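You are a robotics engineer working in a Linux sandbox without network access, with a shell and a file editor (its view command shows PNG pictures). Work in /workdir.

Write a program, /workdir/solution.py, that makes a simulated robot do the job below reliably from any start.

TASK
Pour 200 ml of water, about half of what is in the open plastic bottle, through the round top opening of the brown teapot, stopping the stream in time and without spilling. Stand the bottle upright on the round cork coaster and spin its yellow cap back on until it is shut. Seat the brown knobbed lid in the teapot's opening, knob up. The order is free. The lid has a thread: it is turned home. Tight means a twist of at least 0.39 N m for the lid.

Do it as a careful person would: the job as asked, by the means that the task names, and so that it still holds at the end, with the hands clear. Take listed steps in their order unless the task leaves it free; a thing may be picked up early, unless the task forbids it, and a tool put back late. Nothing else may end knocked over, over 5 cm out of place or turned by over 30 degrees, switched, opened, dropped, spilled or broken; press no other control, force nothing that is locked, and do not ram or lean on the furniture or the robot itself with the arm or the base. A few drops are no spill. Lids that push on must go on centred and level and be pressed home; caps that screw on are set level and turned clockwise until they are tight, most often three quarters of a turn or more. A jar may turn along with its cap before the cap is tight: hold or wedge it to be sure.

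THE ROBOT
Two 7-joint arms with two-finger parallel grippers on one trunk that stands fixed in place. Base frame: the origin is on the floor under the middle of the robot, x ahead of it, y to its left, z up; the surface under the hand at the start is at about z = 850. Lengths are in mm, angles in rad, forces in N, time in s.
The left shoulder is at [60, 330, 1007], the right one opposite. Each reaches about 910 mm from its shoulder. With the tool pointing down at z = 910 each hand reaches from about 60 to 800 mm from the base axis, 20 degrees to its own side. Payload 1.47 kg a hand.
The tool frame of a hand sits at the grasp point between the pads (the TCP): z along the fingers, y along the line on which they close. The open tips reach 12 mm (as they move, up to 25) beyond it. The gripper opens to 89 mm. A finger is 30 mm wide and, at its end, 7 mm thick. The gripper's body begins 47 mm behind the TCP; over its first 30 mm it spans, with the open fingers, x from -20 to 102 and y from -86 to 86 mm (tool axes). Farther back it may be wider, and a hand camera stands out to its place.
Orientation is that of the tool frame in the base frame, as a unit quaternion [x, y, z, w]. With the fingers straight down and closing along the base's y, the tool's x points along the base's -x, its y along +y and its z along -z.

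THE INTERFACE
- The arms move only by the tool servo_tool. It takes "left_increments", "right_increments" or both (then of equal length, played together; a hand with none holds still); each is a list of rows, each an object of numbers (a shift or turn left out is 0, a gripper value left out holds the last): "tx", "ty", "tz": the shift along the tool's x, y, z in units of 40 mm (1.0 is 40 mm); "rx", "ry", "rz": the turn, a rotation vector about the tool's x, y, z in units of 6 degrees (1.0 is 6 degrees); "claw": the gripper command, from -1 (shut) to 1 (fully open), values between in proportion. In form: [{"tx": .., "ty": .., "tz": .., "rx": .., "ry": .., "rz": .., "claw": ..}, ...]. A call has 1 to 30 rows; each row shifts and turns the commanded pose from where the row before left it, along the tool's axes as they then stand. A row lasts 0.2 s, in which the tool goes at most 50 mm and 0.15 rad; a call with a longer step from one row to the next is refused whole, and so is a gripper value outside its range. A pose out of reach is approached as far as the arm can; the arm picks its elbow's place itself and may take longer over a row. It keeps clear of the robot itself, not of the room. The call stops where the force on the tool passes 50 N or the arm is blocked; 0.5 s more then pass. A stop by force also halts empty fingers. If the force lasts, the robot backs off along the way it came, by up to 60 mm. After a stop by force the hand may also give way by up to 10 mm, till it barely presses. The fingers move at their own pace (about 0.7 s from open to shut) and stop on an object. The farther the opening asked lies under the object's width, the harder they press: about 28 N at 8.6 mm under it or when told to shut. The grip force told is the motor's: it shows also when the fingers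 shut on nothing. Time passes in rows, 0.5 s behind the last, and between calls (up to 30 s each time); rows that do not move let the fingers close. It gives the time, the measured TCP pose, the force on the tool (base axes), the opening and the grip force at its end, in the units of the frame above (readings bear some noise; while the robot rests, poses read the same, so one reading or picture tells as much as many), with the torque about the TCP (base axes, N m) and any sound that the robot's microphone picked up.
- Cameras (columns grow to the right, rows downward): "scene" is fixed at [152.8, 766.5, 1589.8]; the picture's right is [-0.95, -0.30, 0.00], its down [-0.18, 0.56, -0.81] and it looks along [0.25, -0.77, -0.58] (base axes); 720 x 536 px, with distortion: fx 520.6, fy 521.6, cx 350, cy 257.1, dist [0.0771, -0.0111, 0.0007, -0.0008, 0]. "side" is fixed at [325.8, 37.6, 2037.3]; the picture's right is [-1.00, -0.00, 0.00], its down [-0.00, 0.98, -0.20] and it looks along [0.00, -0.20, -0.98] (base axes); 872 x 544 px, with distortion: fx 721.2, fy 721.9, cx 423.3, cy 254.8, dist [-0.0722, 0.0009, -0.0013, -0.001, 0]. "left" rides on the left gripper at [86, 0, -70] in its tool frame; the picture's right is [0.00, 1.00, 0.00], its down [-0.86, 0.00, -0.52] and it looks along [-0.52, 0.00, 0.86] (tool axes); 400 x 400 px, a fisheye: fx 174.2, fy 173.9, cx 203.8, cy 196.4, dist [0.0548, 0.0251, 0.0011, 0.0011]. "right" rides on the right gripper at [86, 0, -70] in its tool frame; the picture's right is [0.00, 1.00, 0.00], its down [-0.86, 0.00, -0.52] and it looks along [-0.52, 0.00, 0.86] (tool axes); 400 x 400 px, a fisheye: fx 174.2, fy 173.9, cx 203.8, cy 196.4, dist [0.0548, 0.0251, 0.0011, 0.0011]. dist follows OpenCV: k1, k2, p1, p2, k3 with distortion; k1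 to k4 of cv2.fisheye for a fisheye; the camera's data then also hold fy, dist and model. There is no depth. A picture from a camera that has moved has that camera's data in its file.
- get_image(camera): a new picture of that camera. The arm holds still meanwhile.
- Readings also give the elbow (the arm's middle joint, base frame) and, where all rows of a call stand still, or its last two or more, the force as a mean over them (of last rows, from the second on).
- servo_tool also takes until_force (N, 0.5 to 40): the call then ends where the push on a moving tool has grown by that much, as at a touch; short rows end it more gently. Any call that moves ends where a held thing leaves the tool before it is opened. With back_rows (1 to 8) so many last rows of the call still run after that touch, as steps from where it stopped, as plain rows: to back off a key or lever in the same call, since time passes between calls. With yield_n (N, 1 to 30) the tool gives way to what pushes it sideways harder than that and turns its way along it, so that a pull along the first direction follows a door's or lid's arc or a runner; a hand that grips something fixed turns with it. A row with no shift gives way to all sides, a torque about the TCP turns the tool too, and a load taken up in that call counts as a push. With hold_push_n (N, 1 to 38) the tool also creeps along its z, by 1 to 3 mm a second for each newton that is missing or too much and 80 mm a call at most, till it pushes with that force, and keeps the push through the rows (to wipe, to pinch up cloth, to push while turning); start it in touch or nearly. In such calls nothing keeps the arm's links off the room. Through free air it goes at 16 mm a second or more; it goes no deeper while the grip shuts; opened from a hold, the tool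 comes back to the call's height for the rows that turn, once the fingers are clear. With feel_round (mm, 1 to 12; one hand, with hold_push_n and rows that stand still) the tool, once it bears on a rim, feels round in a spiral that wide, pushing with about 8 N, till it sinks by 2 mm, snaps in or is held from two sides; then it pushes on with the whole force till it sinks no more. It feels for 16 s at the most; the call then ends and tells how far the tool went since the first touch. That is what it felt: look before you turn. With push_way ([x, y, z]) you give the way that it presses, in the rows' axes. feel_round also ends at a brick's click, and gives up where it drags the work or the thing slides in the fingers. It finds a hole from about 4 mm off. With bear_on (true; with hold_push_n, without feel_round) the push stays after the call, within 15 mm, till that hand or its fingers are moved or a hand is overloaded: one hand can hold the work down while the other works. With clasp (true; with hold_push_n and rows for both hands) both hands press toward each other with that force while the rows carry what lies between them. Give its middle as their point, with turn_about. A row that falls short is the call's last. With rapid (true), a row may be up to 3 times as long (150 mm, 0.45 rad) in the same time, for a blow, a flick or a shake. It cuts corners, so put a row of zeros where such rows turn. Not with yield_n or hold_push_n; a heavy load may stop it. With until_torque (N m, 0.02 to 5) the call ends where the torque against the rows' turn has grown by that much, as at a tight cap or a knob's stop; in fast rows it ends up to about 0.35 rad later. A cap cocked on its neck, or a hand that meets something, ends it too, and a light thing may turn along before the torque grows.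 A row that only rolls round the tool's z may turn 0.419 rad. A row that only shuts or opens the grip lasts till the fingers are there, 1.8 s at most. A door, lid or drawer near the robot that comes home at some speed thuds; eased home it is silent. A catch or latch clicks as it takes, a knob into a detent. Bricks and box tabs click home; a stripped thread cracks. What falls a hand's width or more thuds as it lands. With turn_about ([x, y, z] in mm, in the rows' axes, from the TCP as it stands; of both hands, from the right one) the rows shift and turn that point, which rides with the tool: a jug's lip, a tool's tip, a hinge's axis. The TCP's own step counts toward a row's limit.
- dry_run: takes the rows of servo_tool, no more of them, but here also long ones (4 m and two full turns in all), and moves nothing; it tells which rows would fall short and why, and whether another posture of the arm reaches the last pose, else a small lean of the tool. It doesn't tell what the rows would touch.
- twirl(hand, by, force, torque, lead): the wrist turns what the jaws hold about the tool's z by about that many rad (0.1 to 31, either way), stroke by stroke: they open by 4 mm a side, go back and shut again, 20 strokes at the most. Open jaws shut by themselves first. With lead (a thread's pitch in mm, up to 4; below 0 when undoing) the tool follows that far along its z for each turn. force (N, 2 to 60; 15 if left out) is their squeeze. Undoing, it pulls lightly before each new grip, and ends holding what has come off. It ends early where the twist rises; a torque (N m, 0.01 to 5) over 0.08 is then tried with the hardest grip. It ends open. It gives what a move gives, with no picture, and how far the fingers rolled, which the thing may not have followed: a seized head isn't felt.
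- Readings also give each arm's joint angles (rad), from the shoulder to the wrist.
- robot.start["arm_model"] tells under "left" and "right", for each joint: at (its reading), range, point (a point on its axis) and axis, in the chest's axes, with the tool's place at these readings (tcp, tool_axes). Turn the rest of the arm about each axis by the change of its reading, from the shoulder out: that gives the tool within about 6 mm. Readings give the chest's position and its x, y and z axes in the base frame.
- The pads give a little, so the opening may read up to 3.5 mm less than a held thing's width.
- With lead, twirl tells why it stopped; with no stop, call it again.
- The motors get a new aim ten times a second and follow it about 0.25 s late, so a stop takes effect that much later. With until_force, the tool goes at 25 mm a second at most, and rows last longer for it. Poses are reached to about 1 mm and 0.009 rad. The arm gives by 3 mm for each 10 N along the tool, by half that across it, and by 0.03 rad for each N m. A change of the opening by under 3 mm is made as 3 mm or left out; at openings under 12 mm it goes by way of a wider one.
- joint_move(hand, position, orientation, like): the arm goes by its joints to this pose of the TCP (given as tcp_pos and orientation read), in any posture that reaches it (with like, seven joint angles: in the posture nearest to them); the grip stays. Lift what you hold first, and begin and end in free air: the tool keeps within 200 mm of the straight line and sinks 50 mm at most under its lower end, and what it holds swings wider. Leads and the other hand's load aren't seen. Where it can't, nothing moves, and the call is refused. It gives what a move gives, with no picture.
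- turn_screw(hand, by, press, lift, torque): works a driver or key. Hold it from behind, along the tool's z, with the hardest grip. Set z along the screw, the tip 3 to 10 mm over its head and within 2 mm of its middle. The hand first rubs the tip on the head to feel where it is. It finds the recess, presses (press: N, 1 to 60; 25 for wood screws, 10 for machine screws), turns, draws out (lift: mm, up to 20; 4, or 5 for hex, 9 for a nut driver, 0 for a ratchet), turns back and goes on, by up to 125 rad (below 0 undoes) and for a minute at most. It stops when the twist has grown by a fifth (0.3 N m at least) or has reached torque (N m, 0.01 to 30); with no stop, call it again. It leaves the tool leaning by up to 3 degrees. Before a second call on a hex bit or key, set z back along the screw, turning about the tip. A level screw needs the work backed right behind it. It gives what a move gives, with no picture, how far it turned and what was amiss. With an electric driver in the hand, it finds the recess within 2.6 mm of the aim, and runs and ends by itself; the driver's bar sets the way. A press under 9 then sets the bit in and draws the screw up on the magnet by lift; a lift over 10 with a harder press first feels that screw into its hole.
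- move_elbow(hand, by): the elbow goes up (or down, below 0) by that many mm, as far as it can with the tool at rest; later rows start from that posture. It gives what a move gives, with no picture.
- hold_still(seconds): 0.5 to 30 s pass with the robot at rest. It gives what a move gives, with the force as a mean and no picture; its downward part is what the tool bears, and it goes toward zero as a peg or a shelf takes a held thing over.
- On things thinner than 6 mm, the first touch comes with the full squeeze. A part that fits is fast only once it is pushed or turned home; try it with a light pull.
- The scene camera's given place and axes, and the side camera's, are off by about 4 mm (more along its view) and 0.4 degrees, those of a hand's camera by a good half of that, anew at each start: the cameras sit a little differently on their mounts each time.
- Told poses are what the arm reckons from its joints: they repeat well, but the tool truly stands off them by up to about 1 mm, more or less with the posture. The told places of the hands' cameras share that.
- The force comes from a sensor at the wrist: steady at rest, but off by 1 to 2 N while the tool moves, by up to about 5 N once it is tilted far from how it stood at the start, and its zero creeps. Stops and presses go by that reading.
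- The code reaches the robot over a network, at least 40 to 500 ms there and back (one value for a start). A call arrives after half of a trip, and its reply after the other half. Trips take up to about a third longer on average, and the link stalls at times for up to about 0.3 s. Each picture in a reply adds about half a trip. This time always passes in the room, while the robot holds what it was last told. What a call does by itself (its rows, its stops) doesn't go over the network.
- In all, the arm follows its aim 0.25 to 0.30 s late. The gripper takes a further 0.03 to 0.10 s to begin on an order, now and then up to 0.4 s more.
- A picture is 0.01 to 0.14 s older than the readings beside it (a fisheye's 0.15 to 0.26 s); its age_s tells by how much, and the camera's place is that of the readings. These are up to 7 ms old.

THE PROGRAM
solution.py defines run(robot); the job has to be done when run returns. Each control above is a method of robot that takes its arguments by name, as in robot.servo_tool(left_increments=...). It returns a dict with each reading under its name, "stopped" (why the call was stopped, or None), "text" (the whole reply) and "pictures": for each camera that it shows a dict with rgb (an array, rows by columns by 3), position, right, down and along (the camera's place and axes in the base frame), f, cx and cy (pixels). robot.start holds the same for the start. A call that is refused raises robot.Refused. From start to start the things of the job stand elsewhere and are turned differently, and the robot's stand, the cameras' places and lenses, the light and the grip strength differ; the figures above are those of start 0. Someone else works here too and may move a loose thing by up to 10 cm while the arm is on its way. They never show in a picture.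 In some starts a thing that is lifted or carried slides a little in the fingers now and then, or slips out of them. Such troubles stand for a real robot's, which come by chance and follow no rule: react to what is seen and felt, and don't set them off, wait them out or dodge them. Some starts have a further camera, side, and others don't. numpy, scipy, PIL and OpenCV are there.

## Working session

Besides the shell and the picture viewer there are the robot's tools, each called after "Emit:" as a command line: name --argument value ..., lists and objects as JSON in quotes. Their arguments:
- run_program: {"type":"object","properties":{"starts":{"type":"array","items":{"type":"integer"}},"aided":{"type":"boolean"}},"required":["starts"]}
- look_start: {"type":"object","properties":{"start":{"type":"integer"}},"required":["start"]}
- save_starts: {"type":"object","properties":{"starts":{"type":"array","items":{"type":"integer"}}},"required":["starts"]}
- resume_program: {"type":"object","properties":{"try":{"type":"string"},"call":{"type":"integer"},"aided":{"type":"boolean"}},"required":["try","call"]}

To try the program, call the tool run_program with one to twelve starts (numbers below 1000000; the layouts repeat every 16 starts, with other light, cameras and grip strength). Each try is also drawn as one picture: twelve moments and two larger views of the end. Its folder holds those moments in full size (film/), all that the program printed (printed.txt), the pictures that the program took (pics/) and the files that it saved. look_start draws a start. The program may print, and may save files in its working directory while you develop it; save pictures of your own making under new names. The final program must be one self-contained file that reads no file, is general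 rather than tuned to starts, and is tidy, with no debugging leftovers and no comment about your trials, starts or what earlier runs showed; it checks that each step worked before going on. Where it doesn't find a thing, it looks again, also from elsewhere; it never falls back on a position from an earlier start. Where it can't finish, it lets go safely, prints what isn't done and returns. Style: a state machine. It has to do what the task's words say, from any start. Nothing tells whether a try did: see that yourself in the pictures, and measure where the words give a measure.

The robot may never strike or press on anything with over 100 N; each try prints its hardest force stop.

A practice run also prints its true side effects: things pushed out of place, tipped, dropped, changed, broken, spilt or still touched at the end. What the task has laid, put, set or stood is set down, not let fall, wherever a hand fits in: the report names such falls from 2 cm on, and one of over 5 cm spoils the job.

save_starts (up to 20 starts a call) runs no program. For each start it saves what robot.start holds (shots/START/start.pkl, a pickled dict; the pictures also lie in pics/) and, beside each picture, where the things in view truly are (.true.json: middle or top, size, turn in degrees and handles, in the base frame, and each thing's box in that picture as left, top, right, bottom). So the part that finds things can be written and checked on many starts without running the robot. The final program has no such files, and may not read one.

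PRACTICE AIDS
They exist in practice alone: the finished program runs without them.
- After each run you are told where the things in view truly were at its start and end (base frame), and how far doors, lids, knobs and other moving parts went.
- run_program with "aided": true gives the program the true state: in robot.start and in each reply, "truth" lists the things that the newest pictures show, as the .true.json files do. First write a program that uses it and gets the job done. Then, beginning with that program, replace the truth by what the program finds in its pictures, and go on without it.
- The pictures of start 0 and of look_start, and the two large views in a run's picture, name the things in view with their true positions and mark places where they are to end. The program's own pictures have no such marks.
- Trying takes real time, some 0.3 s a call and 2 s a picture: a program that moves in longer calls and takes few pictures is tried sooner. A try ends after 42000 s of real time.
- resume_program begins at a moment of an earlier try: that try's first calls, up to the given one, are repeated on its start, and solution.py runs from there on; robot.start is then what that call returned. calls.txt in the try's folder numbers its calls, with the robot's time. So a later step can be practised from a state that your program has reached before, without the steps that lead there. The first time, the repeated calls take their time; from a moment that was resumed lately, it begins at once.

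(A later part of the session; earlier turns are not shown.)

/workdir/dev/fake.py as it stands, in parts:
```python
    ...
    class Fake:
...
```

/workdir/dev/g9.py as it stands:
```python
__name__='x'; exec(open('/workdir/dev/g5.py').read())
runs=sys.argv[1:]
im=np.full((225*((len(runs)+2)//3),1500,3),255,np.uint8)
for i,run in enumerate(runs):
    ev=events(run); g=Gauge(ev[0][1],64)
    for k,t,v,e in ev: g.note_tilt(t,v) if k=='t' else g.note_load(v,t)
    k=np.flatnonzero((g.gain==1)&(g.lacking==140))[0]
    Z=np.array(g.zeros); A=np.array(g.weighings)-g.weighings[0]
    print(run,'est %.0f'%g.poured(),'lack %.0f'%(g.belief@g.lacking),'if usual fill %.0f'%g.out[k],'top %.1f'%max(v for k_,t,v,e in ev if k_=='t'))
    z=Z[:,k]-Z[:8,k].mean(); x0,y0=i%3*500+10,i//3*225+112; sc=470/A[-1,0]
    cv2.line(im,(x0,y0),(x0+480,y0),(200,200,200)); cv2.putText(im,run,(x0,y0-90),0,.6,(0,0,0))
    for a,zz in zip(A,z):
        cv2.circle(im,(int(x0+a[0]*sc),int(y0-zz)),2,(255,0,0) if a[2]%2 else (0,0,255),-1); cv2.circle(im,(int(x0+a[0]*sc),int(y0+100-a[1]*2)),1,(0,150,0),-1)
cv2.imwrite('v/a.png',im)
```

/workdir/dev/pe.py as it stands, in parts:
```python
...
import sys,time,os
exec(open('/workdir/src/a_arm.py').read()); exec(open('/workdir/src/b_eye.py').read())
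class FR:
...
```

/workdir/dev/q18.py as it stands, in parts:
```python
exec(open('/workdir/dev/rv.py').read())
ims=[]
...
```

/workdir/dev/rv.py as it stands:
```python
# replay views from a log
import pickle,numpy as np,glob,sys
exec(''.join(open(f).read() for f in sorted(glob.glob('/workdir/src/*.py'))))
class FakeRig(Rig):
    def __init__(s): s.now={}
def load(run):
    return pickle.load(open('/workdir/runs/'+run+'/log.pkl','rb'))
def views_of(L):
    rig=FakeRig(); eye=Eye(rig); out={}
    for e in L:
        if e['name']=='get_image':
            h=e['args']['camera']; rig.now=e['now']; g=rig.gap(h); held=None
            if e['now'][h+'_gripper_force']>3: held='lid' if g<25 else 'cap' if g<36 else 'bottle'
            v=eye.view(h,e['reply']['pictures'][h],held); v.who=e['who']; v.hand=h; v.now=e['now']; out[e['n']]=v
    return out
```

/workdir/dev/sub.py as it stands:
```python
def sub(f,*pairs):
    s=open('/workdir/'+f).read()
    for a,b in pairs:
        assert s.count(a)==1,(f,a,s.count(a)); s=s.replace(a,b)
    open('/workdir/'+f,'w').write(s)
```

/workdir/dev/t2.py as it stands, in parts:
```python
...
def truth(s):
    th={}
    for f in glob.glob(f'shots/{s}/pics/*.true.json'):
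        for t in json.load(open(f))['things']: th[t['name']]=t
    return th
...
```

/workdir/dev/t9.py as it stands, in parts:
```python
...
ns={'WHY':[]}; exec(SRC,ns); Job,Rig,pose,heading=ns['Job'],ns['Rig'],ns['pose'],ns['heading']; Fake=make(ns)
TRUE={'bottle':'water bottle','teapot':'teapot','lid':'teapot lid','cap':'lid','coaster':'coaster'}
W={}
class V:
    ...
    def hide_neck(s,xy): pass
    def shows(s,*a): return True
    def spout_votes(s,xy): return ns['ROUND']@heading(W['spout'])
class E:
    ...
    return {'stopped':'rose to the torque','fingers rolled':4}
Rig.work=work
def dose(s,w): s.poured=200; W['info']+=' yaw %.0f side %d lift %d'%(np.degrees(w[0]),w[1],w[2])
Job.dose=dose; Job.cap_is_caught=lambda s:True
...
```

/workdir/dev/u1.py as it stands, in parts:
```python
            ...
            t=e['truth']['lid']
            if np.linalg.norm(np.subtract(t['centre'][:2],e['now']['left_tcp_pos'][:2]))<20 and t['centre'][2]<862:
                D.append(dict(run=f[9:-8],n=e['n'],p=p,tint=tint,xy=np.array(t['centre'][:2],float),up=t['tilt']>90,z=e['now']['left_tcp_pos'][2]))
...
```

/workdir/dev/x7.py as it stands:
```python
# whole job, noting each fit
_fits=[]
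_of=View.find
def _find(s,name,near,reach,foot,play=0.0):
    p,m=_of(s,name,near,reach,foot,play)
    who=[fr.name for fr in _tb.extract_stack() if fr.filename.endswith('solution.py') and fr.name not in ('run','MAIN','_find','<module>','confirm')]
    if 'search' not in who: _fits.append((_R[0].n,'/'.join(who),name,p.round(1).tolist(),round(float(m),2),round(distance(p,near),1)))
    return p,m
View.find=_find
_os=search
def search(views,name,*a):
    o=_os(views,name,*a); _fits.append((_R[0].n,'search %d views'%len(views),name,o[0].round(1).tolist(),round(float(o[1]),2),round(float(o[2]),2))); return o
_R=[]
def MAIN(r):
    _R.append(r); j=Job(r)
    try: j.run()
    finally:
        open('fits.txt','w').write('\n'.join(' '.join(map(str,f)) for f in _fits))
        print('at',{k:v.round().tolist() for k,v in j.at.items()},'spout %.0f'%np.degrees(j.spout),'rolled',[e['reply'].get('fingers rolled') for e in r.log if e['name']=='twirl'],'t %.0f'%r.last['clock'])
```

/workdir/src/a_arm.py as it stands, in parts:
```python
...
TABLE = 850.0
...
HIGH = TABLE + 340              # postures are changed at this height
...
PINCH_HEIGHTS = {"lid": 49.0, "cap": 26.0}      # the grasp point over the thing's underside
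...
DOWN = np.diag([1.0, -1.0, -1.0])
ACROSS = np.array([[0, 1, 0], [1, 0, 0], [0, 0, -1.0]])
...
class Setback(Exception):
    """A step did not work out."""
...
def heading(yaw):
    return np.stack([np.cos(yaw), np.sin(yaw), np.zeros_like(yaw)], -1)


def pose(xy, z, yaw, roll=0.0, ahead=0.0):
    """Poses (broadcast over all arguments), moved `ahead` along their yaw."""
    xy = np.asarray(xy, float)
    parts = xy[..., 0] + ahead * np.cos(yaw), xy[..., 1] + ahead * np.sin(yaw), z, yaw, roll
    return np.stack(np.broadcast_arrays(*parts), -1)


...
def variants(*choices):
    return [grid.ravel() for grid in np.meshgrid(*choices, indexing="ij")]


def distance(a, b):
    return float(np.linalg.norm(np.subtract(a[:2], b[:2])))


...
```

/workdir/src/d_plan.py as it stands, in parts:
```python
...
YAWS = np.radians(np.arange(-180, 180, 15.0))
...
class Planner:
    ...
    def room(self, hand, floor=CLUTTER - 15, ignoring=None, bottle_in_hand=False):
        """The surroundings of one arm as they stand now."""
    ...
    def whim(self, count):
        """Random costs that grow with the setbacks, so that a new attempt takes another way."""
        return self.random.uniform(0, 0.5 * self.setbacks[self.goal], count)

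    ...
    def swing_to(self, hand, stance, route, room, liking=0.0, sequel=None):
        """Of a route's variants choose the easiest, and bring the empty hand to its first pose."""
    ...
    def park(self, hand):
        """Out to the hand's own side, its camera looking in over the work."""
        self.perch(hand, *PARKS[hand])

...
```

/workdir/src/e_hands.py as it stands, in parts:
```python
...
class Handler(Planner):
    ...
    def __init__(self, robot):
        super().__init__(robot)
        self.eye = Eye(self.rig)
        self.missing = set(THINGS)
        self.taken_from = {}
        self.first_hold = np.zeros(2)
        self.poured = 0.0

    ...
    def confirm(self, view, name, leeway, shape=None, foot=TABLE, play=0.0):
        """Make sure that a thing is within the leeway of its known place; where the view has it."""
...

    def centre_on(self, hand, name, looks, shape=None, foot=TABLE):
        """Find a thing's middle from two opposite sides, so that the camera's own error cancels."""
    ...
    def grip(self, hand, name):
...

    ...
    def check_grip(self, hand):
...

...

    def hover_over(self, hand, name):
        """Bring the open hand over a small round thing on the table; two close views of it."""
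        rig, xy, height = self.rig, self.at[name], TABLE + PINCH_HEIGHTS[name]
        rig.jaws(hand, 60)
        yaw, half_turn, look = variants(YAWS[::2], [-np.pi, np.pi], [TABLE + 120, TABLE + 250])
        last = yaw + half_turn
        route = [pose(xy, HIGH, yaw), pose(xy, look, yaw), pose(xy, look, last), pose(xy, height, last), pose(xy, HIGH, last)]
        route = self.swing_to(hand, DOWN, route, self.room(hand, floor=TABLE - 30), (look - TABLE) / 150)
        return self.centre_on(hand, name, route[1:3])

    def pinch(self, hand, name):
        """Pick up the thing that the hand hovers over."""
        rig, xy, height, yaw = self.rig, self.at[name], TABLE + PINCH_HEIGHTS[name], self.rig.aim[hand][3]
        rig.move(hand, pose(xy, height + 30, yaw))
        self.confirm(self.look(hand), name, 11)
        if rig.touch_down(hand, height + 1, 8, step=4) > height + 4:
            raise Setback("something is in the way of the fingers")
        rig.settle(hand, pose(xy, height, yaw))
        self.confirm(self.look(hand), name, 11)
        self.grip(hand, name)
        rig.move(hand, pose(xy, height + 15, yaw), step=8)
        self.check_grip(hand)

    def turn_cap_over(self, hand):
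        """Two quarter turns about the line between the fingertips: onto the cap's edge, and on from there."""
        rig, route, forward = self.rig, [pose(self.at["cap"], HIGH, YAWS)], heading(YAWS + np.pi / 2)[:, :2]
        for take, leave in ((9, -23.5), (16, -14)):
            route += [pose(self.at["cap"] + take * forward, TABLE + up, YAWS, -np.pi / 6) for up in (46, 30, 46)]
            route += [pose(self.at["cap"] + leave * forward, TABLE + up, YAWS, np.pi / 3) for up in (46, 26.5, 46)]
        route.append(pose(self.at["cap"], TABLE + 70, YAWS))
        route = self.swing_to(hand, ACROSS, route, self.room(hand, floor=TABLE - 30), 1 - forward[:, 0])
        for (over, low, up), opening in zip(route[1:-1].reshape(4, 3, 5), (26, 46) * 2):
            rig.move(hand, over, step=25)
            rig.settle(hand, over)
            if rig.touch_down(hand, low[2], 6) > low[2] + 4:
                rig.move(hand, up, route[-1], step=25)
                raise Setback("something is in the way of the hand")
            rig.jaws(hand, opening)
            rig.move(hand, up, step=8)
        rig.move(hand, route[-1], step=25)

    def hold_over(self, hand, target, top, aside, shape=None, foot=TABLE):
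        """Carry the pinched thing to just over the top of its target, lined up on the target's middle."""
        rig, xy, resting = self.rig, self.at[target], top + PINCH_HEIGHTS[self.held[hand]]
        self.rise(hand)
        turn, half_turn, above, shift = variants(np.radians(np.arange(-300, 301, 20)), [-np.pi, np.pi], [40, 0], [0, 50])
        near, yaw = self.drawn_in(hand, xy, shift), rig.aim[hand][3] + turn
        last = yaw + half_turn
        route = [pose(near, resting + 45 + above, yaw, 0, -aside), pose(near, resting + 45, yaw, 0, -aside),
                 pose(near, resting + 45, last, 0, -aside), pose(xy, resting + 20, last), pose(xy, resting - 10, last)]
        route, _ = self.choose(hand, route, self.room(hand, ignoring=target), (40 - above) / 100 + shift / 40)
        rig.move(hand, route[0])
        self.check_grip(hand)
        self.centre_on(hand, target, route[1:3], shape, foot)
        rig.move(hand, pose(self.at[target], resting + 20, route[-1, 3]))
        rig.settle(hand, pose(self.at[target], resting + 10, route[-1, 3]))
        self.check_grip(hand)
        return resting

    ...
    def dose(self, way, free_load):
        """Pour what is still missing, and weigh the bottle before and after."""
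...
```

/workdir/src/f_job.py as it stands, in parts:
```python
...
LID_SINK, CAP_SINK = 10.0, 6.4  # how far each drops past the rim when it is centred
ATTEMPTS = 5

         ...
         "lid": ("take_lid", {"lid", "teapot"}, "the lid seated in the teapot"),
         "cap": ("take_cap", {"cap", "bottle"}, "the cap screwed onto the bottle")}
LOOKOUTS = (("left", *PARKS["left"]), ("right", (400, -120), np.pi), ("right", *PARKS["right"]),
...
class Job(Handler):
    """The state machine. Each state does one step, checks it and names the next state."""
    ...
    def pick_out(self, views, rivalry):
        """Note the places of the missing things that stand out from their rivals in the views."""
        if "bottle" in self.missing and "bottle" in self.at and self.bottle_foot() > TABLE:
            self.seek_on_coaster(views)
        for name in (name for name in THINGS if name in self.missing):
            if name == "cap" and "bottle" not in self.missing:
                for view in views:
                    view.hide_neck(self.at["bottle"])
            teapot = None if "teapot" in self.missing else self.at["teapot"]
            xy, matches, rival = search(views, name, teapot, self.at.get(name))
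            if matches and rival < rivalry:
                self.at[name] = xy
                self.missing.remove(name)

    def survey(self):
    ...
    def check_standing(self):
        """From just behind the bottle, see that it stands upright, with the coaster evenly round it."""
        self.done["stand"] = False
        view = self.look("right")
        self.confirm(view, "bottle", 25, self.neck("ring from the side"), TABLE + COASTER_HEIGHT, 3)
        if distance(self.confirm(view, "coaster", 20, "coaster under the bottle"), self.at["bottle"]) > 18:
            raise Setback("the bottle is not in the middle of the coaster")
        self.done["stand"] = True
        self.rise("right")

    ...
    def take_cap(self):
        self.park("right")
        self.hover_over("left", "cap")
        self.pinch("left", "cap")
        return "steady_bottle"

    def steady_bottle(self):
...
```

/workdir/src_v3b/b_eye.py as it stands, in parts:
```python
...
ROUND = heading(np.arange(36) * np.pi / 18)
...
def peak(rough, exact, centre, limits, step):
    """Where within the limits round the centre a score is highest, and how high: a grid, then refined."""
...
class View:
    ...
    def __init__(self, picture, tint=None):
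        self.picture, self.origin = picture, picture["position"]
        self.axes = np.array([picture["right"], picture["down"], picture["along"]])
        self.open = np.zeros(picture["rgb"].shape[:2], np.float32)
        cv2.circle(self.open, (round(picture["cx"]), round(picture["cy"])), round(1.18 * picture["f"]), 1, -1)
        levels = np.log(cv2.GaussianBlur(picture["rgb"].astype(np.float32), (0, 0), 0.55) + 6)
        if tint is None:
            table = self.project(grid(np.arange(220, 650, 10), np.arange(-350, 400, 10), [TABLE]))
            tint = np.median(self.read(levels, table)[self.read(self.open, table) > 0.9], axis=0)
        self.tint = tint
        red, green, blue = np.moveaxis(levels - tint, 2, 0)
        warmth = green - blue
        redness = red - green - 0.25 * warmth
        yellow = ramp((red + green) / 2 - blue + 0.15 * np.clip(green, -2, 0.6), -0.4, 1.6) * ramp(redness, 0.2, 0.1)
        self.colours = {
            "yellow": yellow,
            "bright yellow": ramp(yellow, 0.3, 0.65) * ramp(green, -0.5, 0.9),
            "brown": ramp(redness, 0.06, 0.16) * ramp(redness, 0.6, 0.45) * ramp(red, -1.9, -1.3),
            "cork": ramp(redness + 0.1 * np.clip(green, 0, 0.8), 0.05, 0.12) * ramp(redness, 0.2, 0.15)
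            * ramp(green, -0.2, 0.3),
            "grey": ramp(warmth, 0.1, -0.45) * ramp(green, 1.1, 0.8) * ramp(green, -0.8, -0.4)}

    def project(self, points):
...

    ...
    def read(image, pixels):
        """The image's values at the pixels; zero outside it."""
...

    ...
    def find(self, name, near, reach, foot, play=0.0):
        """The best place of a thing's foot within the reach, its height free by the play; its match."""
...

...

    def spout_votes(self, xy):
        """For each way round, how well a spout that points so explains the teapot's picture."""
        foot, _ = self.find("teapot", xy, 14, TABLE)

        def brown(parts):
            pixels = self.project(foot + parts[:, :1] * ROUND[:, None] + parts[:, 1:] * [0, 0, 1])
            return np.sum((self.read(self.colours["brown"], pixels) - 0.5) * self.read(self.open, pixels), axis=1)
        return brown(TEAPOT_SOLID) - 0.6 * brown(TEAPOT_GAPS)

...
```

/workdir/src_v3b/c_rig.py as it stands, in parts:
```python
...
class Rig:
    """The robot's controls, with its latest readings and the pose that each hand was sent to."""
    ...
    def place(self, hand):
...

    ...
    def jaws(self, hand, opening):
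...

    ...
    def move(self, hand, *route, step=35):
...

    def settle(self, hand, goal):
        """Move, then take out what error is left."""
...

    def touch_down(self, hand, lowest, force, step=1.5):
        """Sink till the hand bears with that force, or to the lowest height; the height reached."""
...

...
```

```bash
cd /workdir && python3 - <<'E'
exec(open('dev/sub.py').read())
sub('src/b_eye.py',('''        warmth = green - blue
''','''        self.brightness, warmth = red, green - blue
'''),('''    def spout_votes(self''','''    def cap_is_upturned(self, xy):
        """Seen from close by, a cap that lies open side up shows its rim as a thin bright ring."""
        probes = ROUND[:, None] * [[12.3], [14.4], [17.5]] + [0, 0, 13]

        def match(places):
            inside, rim, outside = self.read(self.brightness, self.project(places[:, None, None] + probes)).T
            ridge = rim - np.maximum(inside, outside)
            return np.mean(ridge / np.hypot(ridge, 0.2), axis=0)
        return peak(match, match, np.append(xy, TABLE), np.array([9, 9, 0]), 1)[1] > 0.3

    def spout_votes(self'''))
s=open('src/e_hands.py').read()
a=s.index('    def hover_over('); b=s.index('    def hold_over(')
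s=s[:a]+'''    def hover_over(self, hand, name):
        """Bring the open hand close over a small round thing on the table; the view from there."""
        rig, xy, height = self.rig, self.at[name], TABLE + PINCH_HEIGHTS[name]
        rig.jaws(hand, 60)
        yaw, half_turn, look = variants(YAWS[::2], [-np.pi, np.pi], [TABLE + 120, TABLE + 250])
        route = [pose(xy, z, yaw) for z in (HIGH, look)] + [pose(xy, z, yaw + half_turn) for z in (look, height, HIGH)]
        route = self.swing_to(hand, DOWN, route, self.room(hand, floor=TABLE - 30), (look - TABLE) / 150)
        self.centre_on(hand, name, route[1:3])
        rig.move(hand, pose(self.at[name], height + 30, route[-1, 3]))
        view = self.look(hand)
        self.confirm(view, name, 11)
        return view

    def pinch(self, hand, name):
        """Pick up the thing that the hand hovers over."""
        rig, xy, height, yaw = self.rig, self.at[name], TABLE + PINCH_HEIGHTS[name], self.rig.aim[hand][3]
        if rig.touch_down(hand, height + 1, 8, step=4) > height + 4:
            raise Setback("something is in the way of the fingers")
        rig.settle(hand, pose(xy, height, yaw))
        self.confirm(self.look(hand), name, 11)
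        self.grip(hand, name)
        rig.move(hand, pose(xy, height + 15, yaw), step=8)
        self.check_grip(hand)

    def turn_cap_over(self, hand):
        """Two quarter turns about the line between the fingertips: onto the cap's edge, and on from there.

        The hand leans back toward the robot if it can, away from what else lies on the table.
        """
        rig, xy, forward = self.rig, self.at["cap"], heading(YAWS + np.pi / 2)[:, :2]
        route = [pose(xy, HIGH, YAWS)]
        for take, leave in ((8.5, -22.5), (16, -13)):
            route += [pose(xy + take * forward, TABLE + up, YAWS, -np.pi / 6) for up in (46, 28, 46)]
            route += [pose(xy + leave * forward, TABLE + up, YAWS, np.pi / 3) for up in (46, 25, 46)]
        route.append(pose(xy, TABLE + 70, YAWS))
        route = self.swing_to(hand, ACROSS, route, self.room(hand, floor=TABLE - 30), 1 - forward[:, 0])
        try:
            for (over, low, up), opening in zip(route[1:-1].reshape(4, 3, 5), (20, 50) * 2):
                rig.move(hand, over, step=25)
                rig.touch_down(hand, low[2], 4)
                rig.jaws(hand, opening)
                rig.move(hand, up, step=8)
        finally:
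            rig.jaws(hand, 50)
            rig.move(hand, route[-1], step=25)

'''+s[b:]
open('src/e_hands.py','w').write(s)
sub('src/f_job.py',('''        self.hover_over("left", "cap")
        self.pinch("left", "cap")
        return "steady_bottle"
''','''        if self.hover_over("left", "cap").cap_is_upturned(self.at["cap"]):
            return "right_cap"
        self.pinch("left", "cap")
        return "steady_bottle"

    def right_cap(self):
        try:
            self.turn_cap_over("left")
        except NoWay:
            self.park("left")
            self.turn_cap_over("right")
        self.missing.add("cap")
        raise Setback("the cap lay open side up")
'''),('ATTEMPTS = 5','ATTEMPTS = 8'),('self.at["bottle"]) > 18:','self.at["bottle"]) > 14:'))
sub('src/d_plan.py',('0.5 * self.setbacks[self.goal], count','0.5 * min(self.setbacks[self.goal], 3), count'))
E
cat > dev/u3.py <<'E'
exec(open('dev/rv.py').read())
R=[]
for f in sorted(glob.glob('runs/02[567]_*/log.pkl')):
    L=load(f[5:-8]); V=views_of(L); E={e['n']:e for e in L}
    for n,v in V.items():
        p=np.array(v.now['left_tcp_pos'])
        if v.hand!='left' or not 890<p[2]<1110 or ('025' in f and 'take_cap' not in v.who): continue
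        if '025' in f: up='218' in f and n>190
        else:
            t=E[n]['truth']['lid']; up=t['tilt']>90
            if distance(t['centre'],p)>20: continue
        R.append((up,p[2]<930,v.find('cap',p[:2],30,TABLE)[1],v.cap_is_upturned(p[:2])))
R=np.array(R)
for up in (0,1):
    for c in (0,1):
        k=(R[:,0]==up)&(R[:,1]==c); print('up',up,'close',c,k.sum(),np.sort(R[k,2])[:6].round(2),'called upturned',R[k,3].sum())
E
OMP_NUM_THREADS=1 python3 dev/u3.py; grep -h "coaster under" runs/025*/fits.txt | awk '{print $NF}' | sort -n | tail -4; grep "search.* cap" runs/025_start218/fits.txt runs/025_start220/fits.txt; cat runs/025_start218/printed.txt runs/025_start220/printed.txt | cut -c1-200
```

```text
6.6
6.6
6.6
7.2
runs/025_start218/fits.txt:4 search 3 views cap [275.9, -52.3] 1.0 0.23
runs/025_start218/fits.txt:190 search 3 views cap [190.6, 28.2] 1.0 0.39
runs/025_start218/fits.txt:379 search 6 views cap [200.5, 87.8] 1.0 0.17
runs/025_start220/fits.txt:4 search 3 views cap [328.2, -51.8] 1.0 0.24
runs/025_start220/fits.txt:190 search 3 views cap [363.5, 5.1] 1.0 0.33
  STOP 184 MAIN/steady_bottle/perch/move stopped in row 4 (left hand): the held thing left the tool; the commanded pose is now the measured one
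  HEARD 184 MAIN/steady_bottle/perch/move thud
steady_bottle: stopped in row 4 (left hand): the held thing left the tool; the commanded pose is now the measured one
set_cap: the cap does not find the neck
set_cap: the cap does not find the neck
set_cap: the cap does not find the neck
  STOP 367 MAIN/recover/put_back/move stopped in row 17 (left hand): the held thing left the tool; the commanded pose is now the measured one
  HEARD 367 MAIN/recover/put_back/move thud, thud
recover: stopped in row 17 (left hand): the held thing left the tool; the commanded pose is now the measured one
poured about 200 ml
NOT DONE: the cap screwed onto the bottle
at {'teapot': [534.0, -191.0], 'bottle': [339.0, 155.0], 'lid': [340.0, -185.0], 'coaster': [339.0, 154.0], 'cap': [200.0, 88.0]} spout 0 rolled [6.999] t 635
  STOP 182 MAIN/steady_bottle/perch/rise/move stopped in row 4 (left hand): the held thing left the tool; the commanded pose is now the measured one
  HEARD 182 MAIN/steady_bottle/perch/rise/move thud
steady_bottle: stopped in row 4 (left hand): the held thing left the tool; the commanded pose is now the measured one
poured about 198 ml
at {'teapot': [663.0, -179.0], 'bottle': [381.0, 290.0], 'lid': [258.0, -188.0], 'coaster': [379.0, 289.0], 'cap': [357.0, 6.0]} spout 180 rolled [6.999, 4.538] t 425Traceback (most recent call last):
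  File "/workdir/dev/u3.py", line 4, in <module>
    L=load(f[5:-8]); V=views_of(L); E={e['n']:e for e in L}
                       ~~~~~~~~^^^
  File "<string>", line 12, in views_of
  File "<string>", line 557, in gap
KeyError: 'scene_finger_gap'
```

```bash
cd /workdir && sed -i "s/if e\['name'\]=='get_image':/if e['name']=='get_image' and e['args']['camera'] in OTHER:/" dev/rv.py && OMP_NUM_THREADS=1 python3 dev/u3.py
cat > dev/t10.py <<'E'
# planner test: a cap that has fallen somewhere along its way
__name__='x'; exec(open('dev/t9.py').read())
def td(s,h,low,force,step=1.5): s.move(h,pose(s.aim[h][:2],low,*s.aim[h][3:])); return s.place(h)[2]
Rig.touch_down=td
def one(a):
    s,k=a; rng=np.random.default_rng(1000*s+k); T=truth(s); W.clear(); W.update(info='',rng=rng,fail=0)
    for n,t in TRUE.items(): W[n]=np.array(T[t]['centre'][:2],float)
    W['bottle']=W['coaster'].copy(); d=ns['distance']
    while 1:
        p=W['cap']+max(0,rng.uniform(-.5,1))*(W['bottle']+[30,170]-W['cap'])+rng.uniform(20,110)*heading(rng.uniform(0,6.3))[:2]
        if p[0]>165 and d(p,W['teapot'])>70 and d(p,W['bottle'])>66: W['cap']=p; break
    f=Fake(pickle.load(open(f'shots/{s}/start.pkl','rb')),T); j=W['job']=Job(f)
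    j.at={n:W[n].copy() for n in TRUE}; j.spout=np.radians(T['teapot']['yaw']+180); j.goal='cap'; j.done.update(pour=1,stand=1,lid=1); out=[]
    j.park('left'); j.park('right')
    for name,act in (('hover',lambda:j.hover_over('left','cap')),('flipL',lambda:j.turn_cap_over('left')),('parkL',lambda:j.park('left')),('flipR',lambda:j.turn_cap_over('right')),('hoverR',lambda:j.hover_over('right','cap'))):
        try: act()
        except ns['Setback'] as e: out.append(name)
    return '%d cap %s bottle %.0f teapot %.0f fails %s'%(s,p.round(),d(p,W['bottle']),d(p,W['teapot']),out)
for a in eval(sys.argv[1]): print(one(a),flush=True)
E
export OMP_NUM_THREADS=1; python3 dev/t10.py "[(s,k) for s in range(100,108) for k in range(5)]" > v/o1 & python3 dev/t10.py "[(s,k) for s in range(108,116) for k in range(5)]" > v/o2; wait; cat v/o1 v/o2 | wc -l; cat v/o1 v/o2 | grep "'hover'\|flipL"
```

```text
up 0 close 0 86 [0.12 0.13 0.7  0.72 0.73 0.73] called upturned 0.0
up 0 close 1 42 [0.83 0.83 0.83 0.84 0.84 0.85] called upturned 0.0
up 1 close 0 22 [0.82 0.86 0.86 0.86 0.87 0.87] called upturned 21.0
up 1 close 1 11 [0.88 0.91 0.92 0.92 0.92 0.93] called upturned 11.0
80
101 cap [298. 277.] bottle 83 teapot 685 fails ['flipL', 'flipR', 'hoverR']
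101 cap [203. 155.] bottle 90 teapot 639 fails ['flipL', 'flipR']
101 cap [292. 301.] bottle 106 teapot 709 fails ['flipL', 'flipR', 'hoverR']
102 cap [224. 311.] bottle 81 teapot 715 fails ['hover', 'flipL', 'flipR', 'hoverR']
103 cap [251. 435.] bottle 110 teapot 653 fails ['flipL', 'flipR', 'hoverR']
104 cap [387.  25.] bottle 76 teapot 432 fails ['hover', 'flipL', 'flipR', 'hoverR']
104 cap [ 406. -146.] bottle 246 teapot 298 fails ['hover', 'flipL']
105 cap [397. 243.] bottle 89 teapot 435 fails ['flipL', 'flipR', 'hoverR']
105 cap [316. 135.] bottle 74 teapot 362 fails ['hover', 'flipL', 'flipR', 'hoverR']
105 cap [225. 167.] bottle 99 teapot 439 fails ['flipL', 'flipR']
106 cap [335.  74.] bottle 79 teapot 336 fails ['hover', 'flipL', 'flipR', 'hoverR']
106 cap [328.  37.] bottle 116 teapot 312 fails ['flipL', 'flipR']
106 cap [390. 254.] bottle 112 teapot 470 fails ['flipL', 'flipR', 'hoverR']
107 cap [208. 319.] bottle 90 teapot 522 fails ['hover', 'flipL', 'flipR', 'hoverR']
109 cap [322. 270.] bottle 67 teapot 581 fails ['hover', 'flipL', 'flipR', 'hoverR']
110 cap [371. -11.] bottle 420 teapot 181 fails ['flipL', 'flipR']
111 cap [311. 246.] bottle 81 teapot 588 fails ['hover', 'flipL', 'flipR', 'hoverR']
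111 cap [252. 413.] bottle 111 teapot 762 fails ['flipL', 'flipR', 'hoverR']
112 cap [394. 357.] bottle 97 teapot 661 fails ['flipL', 'flipR', 'hoverR']
112 cap [424. 365.] bottle 113 teapot 658 fails ['flipL', 'flipR', 'hoverR']
114 cap [426. 481.] bottle 92 teapot 671 fails ['flipL', 'flipR', 'hoverR']
```

```bash
cd /workdir && export OMP_NUM_THREADS=1; sed 's/p=W\[.cap.\]+max.*/p=W["cap"]+rng.normal(0,4,2)/' dev/t10.py > dev/t11.py; python3 dev/t11.py "[(s,k) for s in range(100,108) for k in range(2)]" > v/o1 & python3 dev/t11.py "[(s,k) for s in range(108,116) for k in range(2)]" > v/o2; wait; cat v/o1 v/o2 | grep -c "\[\]"; cat v/o1 v/o2 | grep -v "\[\]"
```

```text
32
```

```bash
cd /workdir && python3 - <<'E'
exec(open('dev/sub.py').read())
sub('src/f_job.py',('''    def right_cap(self):
        try:
            self.turn_cap_over("left")
        except NoWay:
            self.park("left")
            self.turn_cap_over("right")
        self.missing.add("cap")
        raise Setback("the cap lay open side up")
''','''    def flip_cap(self):
        """Turn the cap over. If there is no room for that, it first goes back to where it once lay."""
        self.missing.add("cap")
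        try:
            self.turn_cap_over("left")
        except NoWay:
            self.hover_over("left", "cap")
            self.pinch("left", "cap")
            self.at["cap"] = self.first_seen["cap"]
            self.taken_from["left"] = pose(self.at["cap"], TABLE + PINCH_HEIGHTS["cap"], 0)
        raise Setback("the cap lay open side up")
'''),('return "right_cap"','return "flip_cap"'),
('''                self.at[name] = xy
''','''                self.at[name] = xy
                self.first_seen.setdefault(name, xy)
'''))
sub('src/e_hands.py',('self.taken_from = {}','self.first_seen, self.taken_from = {}, {}'))
sub('dev/t9.py',('def dose(s,w):','def dose(s,w,l):'),('    def shows(s,*a): return True','    def shows(s,*a): return True\n    def cap_is_upturned(s,xy): return False'),('Rig.work=work','Rig.work=work; Rig.weigh=lambda s,h,t:(0,0)'))
E
sed -i 's/Gauge(ev\[0\]\[1\],64)/Gauge(ev[0][1],64,0,0)/' dev/g9.py; grep -n "Gauge(\|def events" -A8 dev/g5.py | head -30
export OMP_NUM_THREADS=1; timeout 560 python3 dev/t9.py "[(s,k) for s in range(100,116) for k in range(2)]" | cut -c1-200
```

```text
4:def events(run):
5-    ev=[]
6-    for e in load(run):
7-        if e['who'].endswith('/tip'):
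8-            t=np.degrees(np.arccos((Rotation.from_quat(e['now']['right_orientation']).as_matrix()@SIDEWAYS[2])[2])); ev.append(('t',e['now']['clock']-.15-.2*len(e['args']['right_increments']),t,e))
9-        elif e['who'].endswith('/weigh'): ev.append(('w',e['reply']['clock']-e['args']['seconds']/2,-e['reply']['right_mean force'][2],e))
10-    return ev
11-if __name__=='__main__':
12-  for s,T in TRUE.items():
13:    ev=events('024_start%d'%s); g=Gauge(ev[0][1],64)
14-    for k,t,v,e in ev:
15-        g.note_tilt(t,v) if k=='t' else g.note_load(v,t)
16-    m=g.gain==1
17-    w=np.array([v/.00981 for k,t,v,e in ev if k=='w' and 'at_rest' in e['who']]); ts=[t for k,t,v,e in ev if k=='w' and 'at_rest' in e['who']]
18-    print(s,'true',T,'est %.0f'%g.poured(),'true lacking %.0f'%np.interp(-T,-g.out[m],g.lacking[m]),'rest diff %.0f'%(w[:8].mean()-w[-8:].mean()),'dt %.0f'%(ts[-4]-ts[4]),(w[:8]-w[:8].mean()).round(),(w[-8:]+T-w[:8].mean()).round())
19-  print(ev[1][3]['reply']['text'])
ok  start 100(4)/0 8s sim 168   yaw 80 side 1 lift 0  | 
ok  start 100(4)/1 8s sim 166   yaw 60 side 1 lift 0  | 
ok  start 101(5)/0 8s sim 170   yaw 95 side 1 lift 0  | 
ok  start 101(5)/1 9s sim 171   yaw 75 side 1 lift 10  | 
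ok  start 102(6)/0 8s sim 174   yaw 25 side 1 lift 0  | 
ok  start 102(6)/1 8s sim 174   yaw 25 side 1 lift 0  | 
ok  start 103(7)/0 8s sim 168   yaw 85 side 1 lift 0  | 
ok  start 103(7)/1 8s sim 168   yaw 90 side 1 lift 0  | 
ok  start 104(8)/0 9s sim 167   yaw 95 side 1 lift 0  | 
ok  start 104(8)/1 9s sim 169   yaw 85 side 1 lift 0  | 
ok  start 105(9)/0 8s sim 165   yaw 90 side 1 lift 0  | 
ok  start 105(9)/1 8s sim 164   yaw 70 side 1 lift 0  | 
ok  start 106(10)/0 9s sim 168   yaw 125 side 1 lift 0  | 
ok  start 106(10)/1 8s sim 172   yaw 115 side 1 lift 0  | 
ok  start 107(11)/0 8s sim 165   yaw 90 side 1 lift 0  | 
ok  start 107(11)/1 8s sim 166   yaw 80 side 1 lift 10  | 
ok  start 108(12)/0 8s sim 169   yaw 0 side -1 lift 0  | 
ok  start 108(12)/1 8s sim 169   yaw 0 side -1 lift 0  | 
ok  start 109(13)/0 9s sim 165   yaw 30 side 1 lift 0  | 
ok  start 109(13)/1 9s sim 166   yaw 30 side 1 lift 0  | 
ok  start 110(14)/0 8s sim 169   yaw 95 side 1 lift 0  | 
ok  start 110(14)/1 8s sim 171   yaw 100 side 1 lift 0  | 
ok  start 111(15)/0 9s sim 169   yaw 30 side 1 lift 0  | 
ok  start 111(15)/1 8s sim 168   yaw 30 side 1 lift 0  | 
ok  start 112(0)/0 8s sim 168   yaw 105 side 1 lift 0  | 
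ok  start 112(0)/1 7s sim 168   yaw 55 side 1 lift 26  | 
ok  start 113(1)/0 9s sim 169   yaw 125 side 1 lift 0  | 
ok  start 113(1)/1 9s sim 168   yaw 115 side 1 lift 0  | 
ok  start 114(2)/0 8s sim 169   yaw 125 side 1 lift 0  | 
ok  start 114(2)/1 8s sim 169   yaw 125 side 1 lift 0  | 
ok  start 115(3)/0 9s sim 169   yaw 90 side 1 lift 0  | 
ok  start 115(3)/1 9s sim 170   yaw 90 side 1 lift 0  | 
```

```bash
cd /workdir && sed -i "s#elif e\['who'\].endswith('/weigh'):#elif e['who'].endswith('/weigh') and 'dose' in e['who']:#" dev/g5.py && cat src/*.py dev/logwrap.py dev/x7.py > solution.py && python3 -c "import runpy; runpy.run_path('solution.py')"
```

```text
(no output)
```

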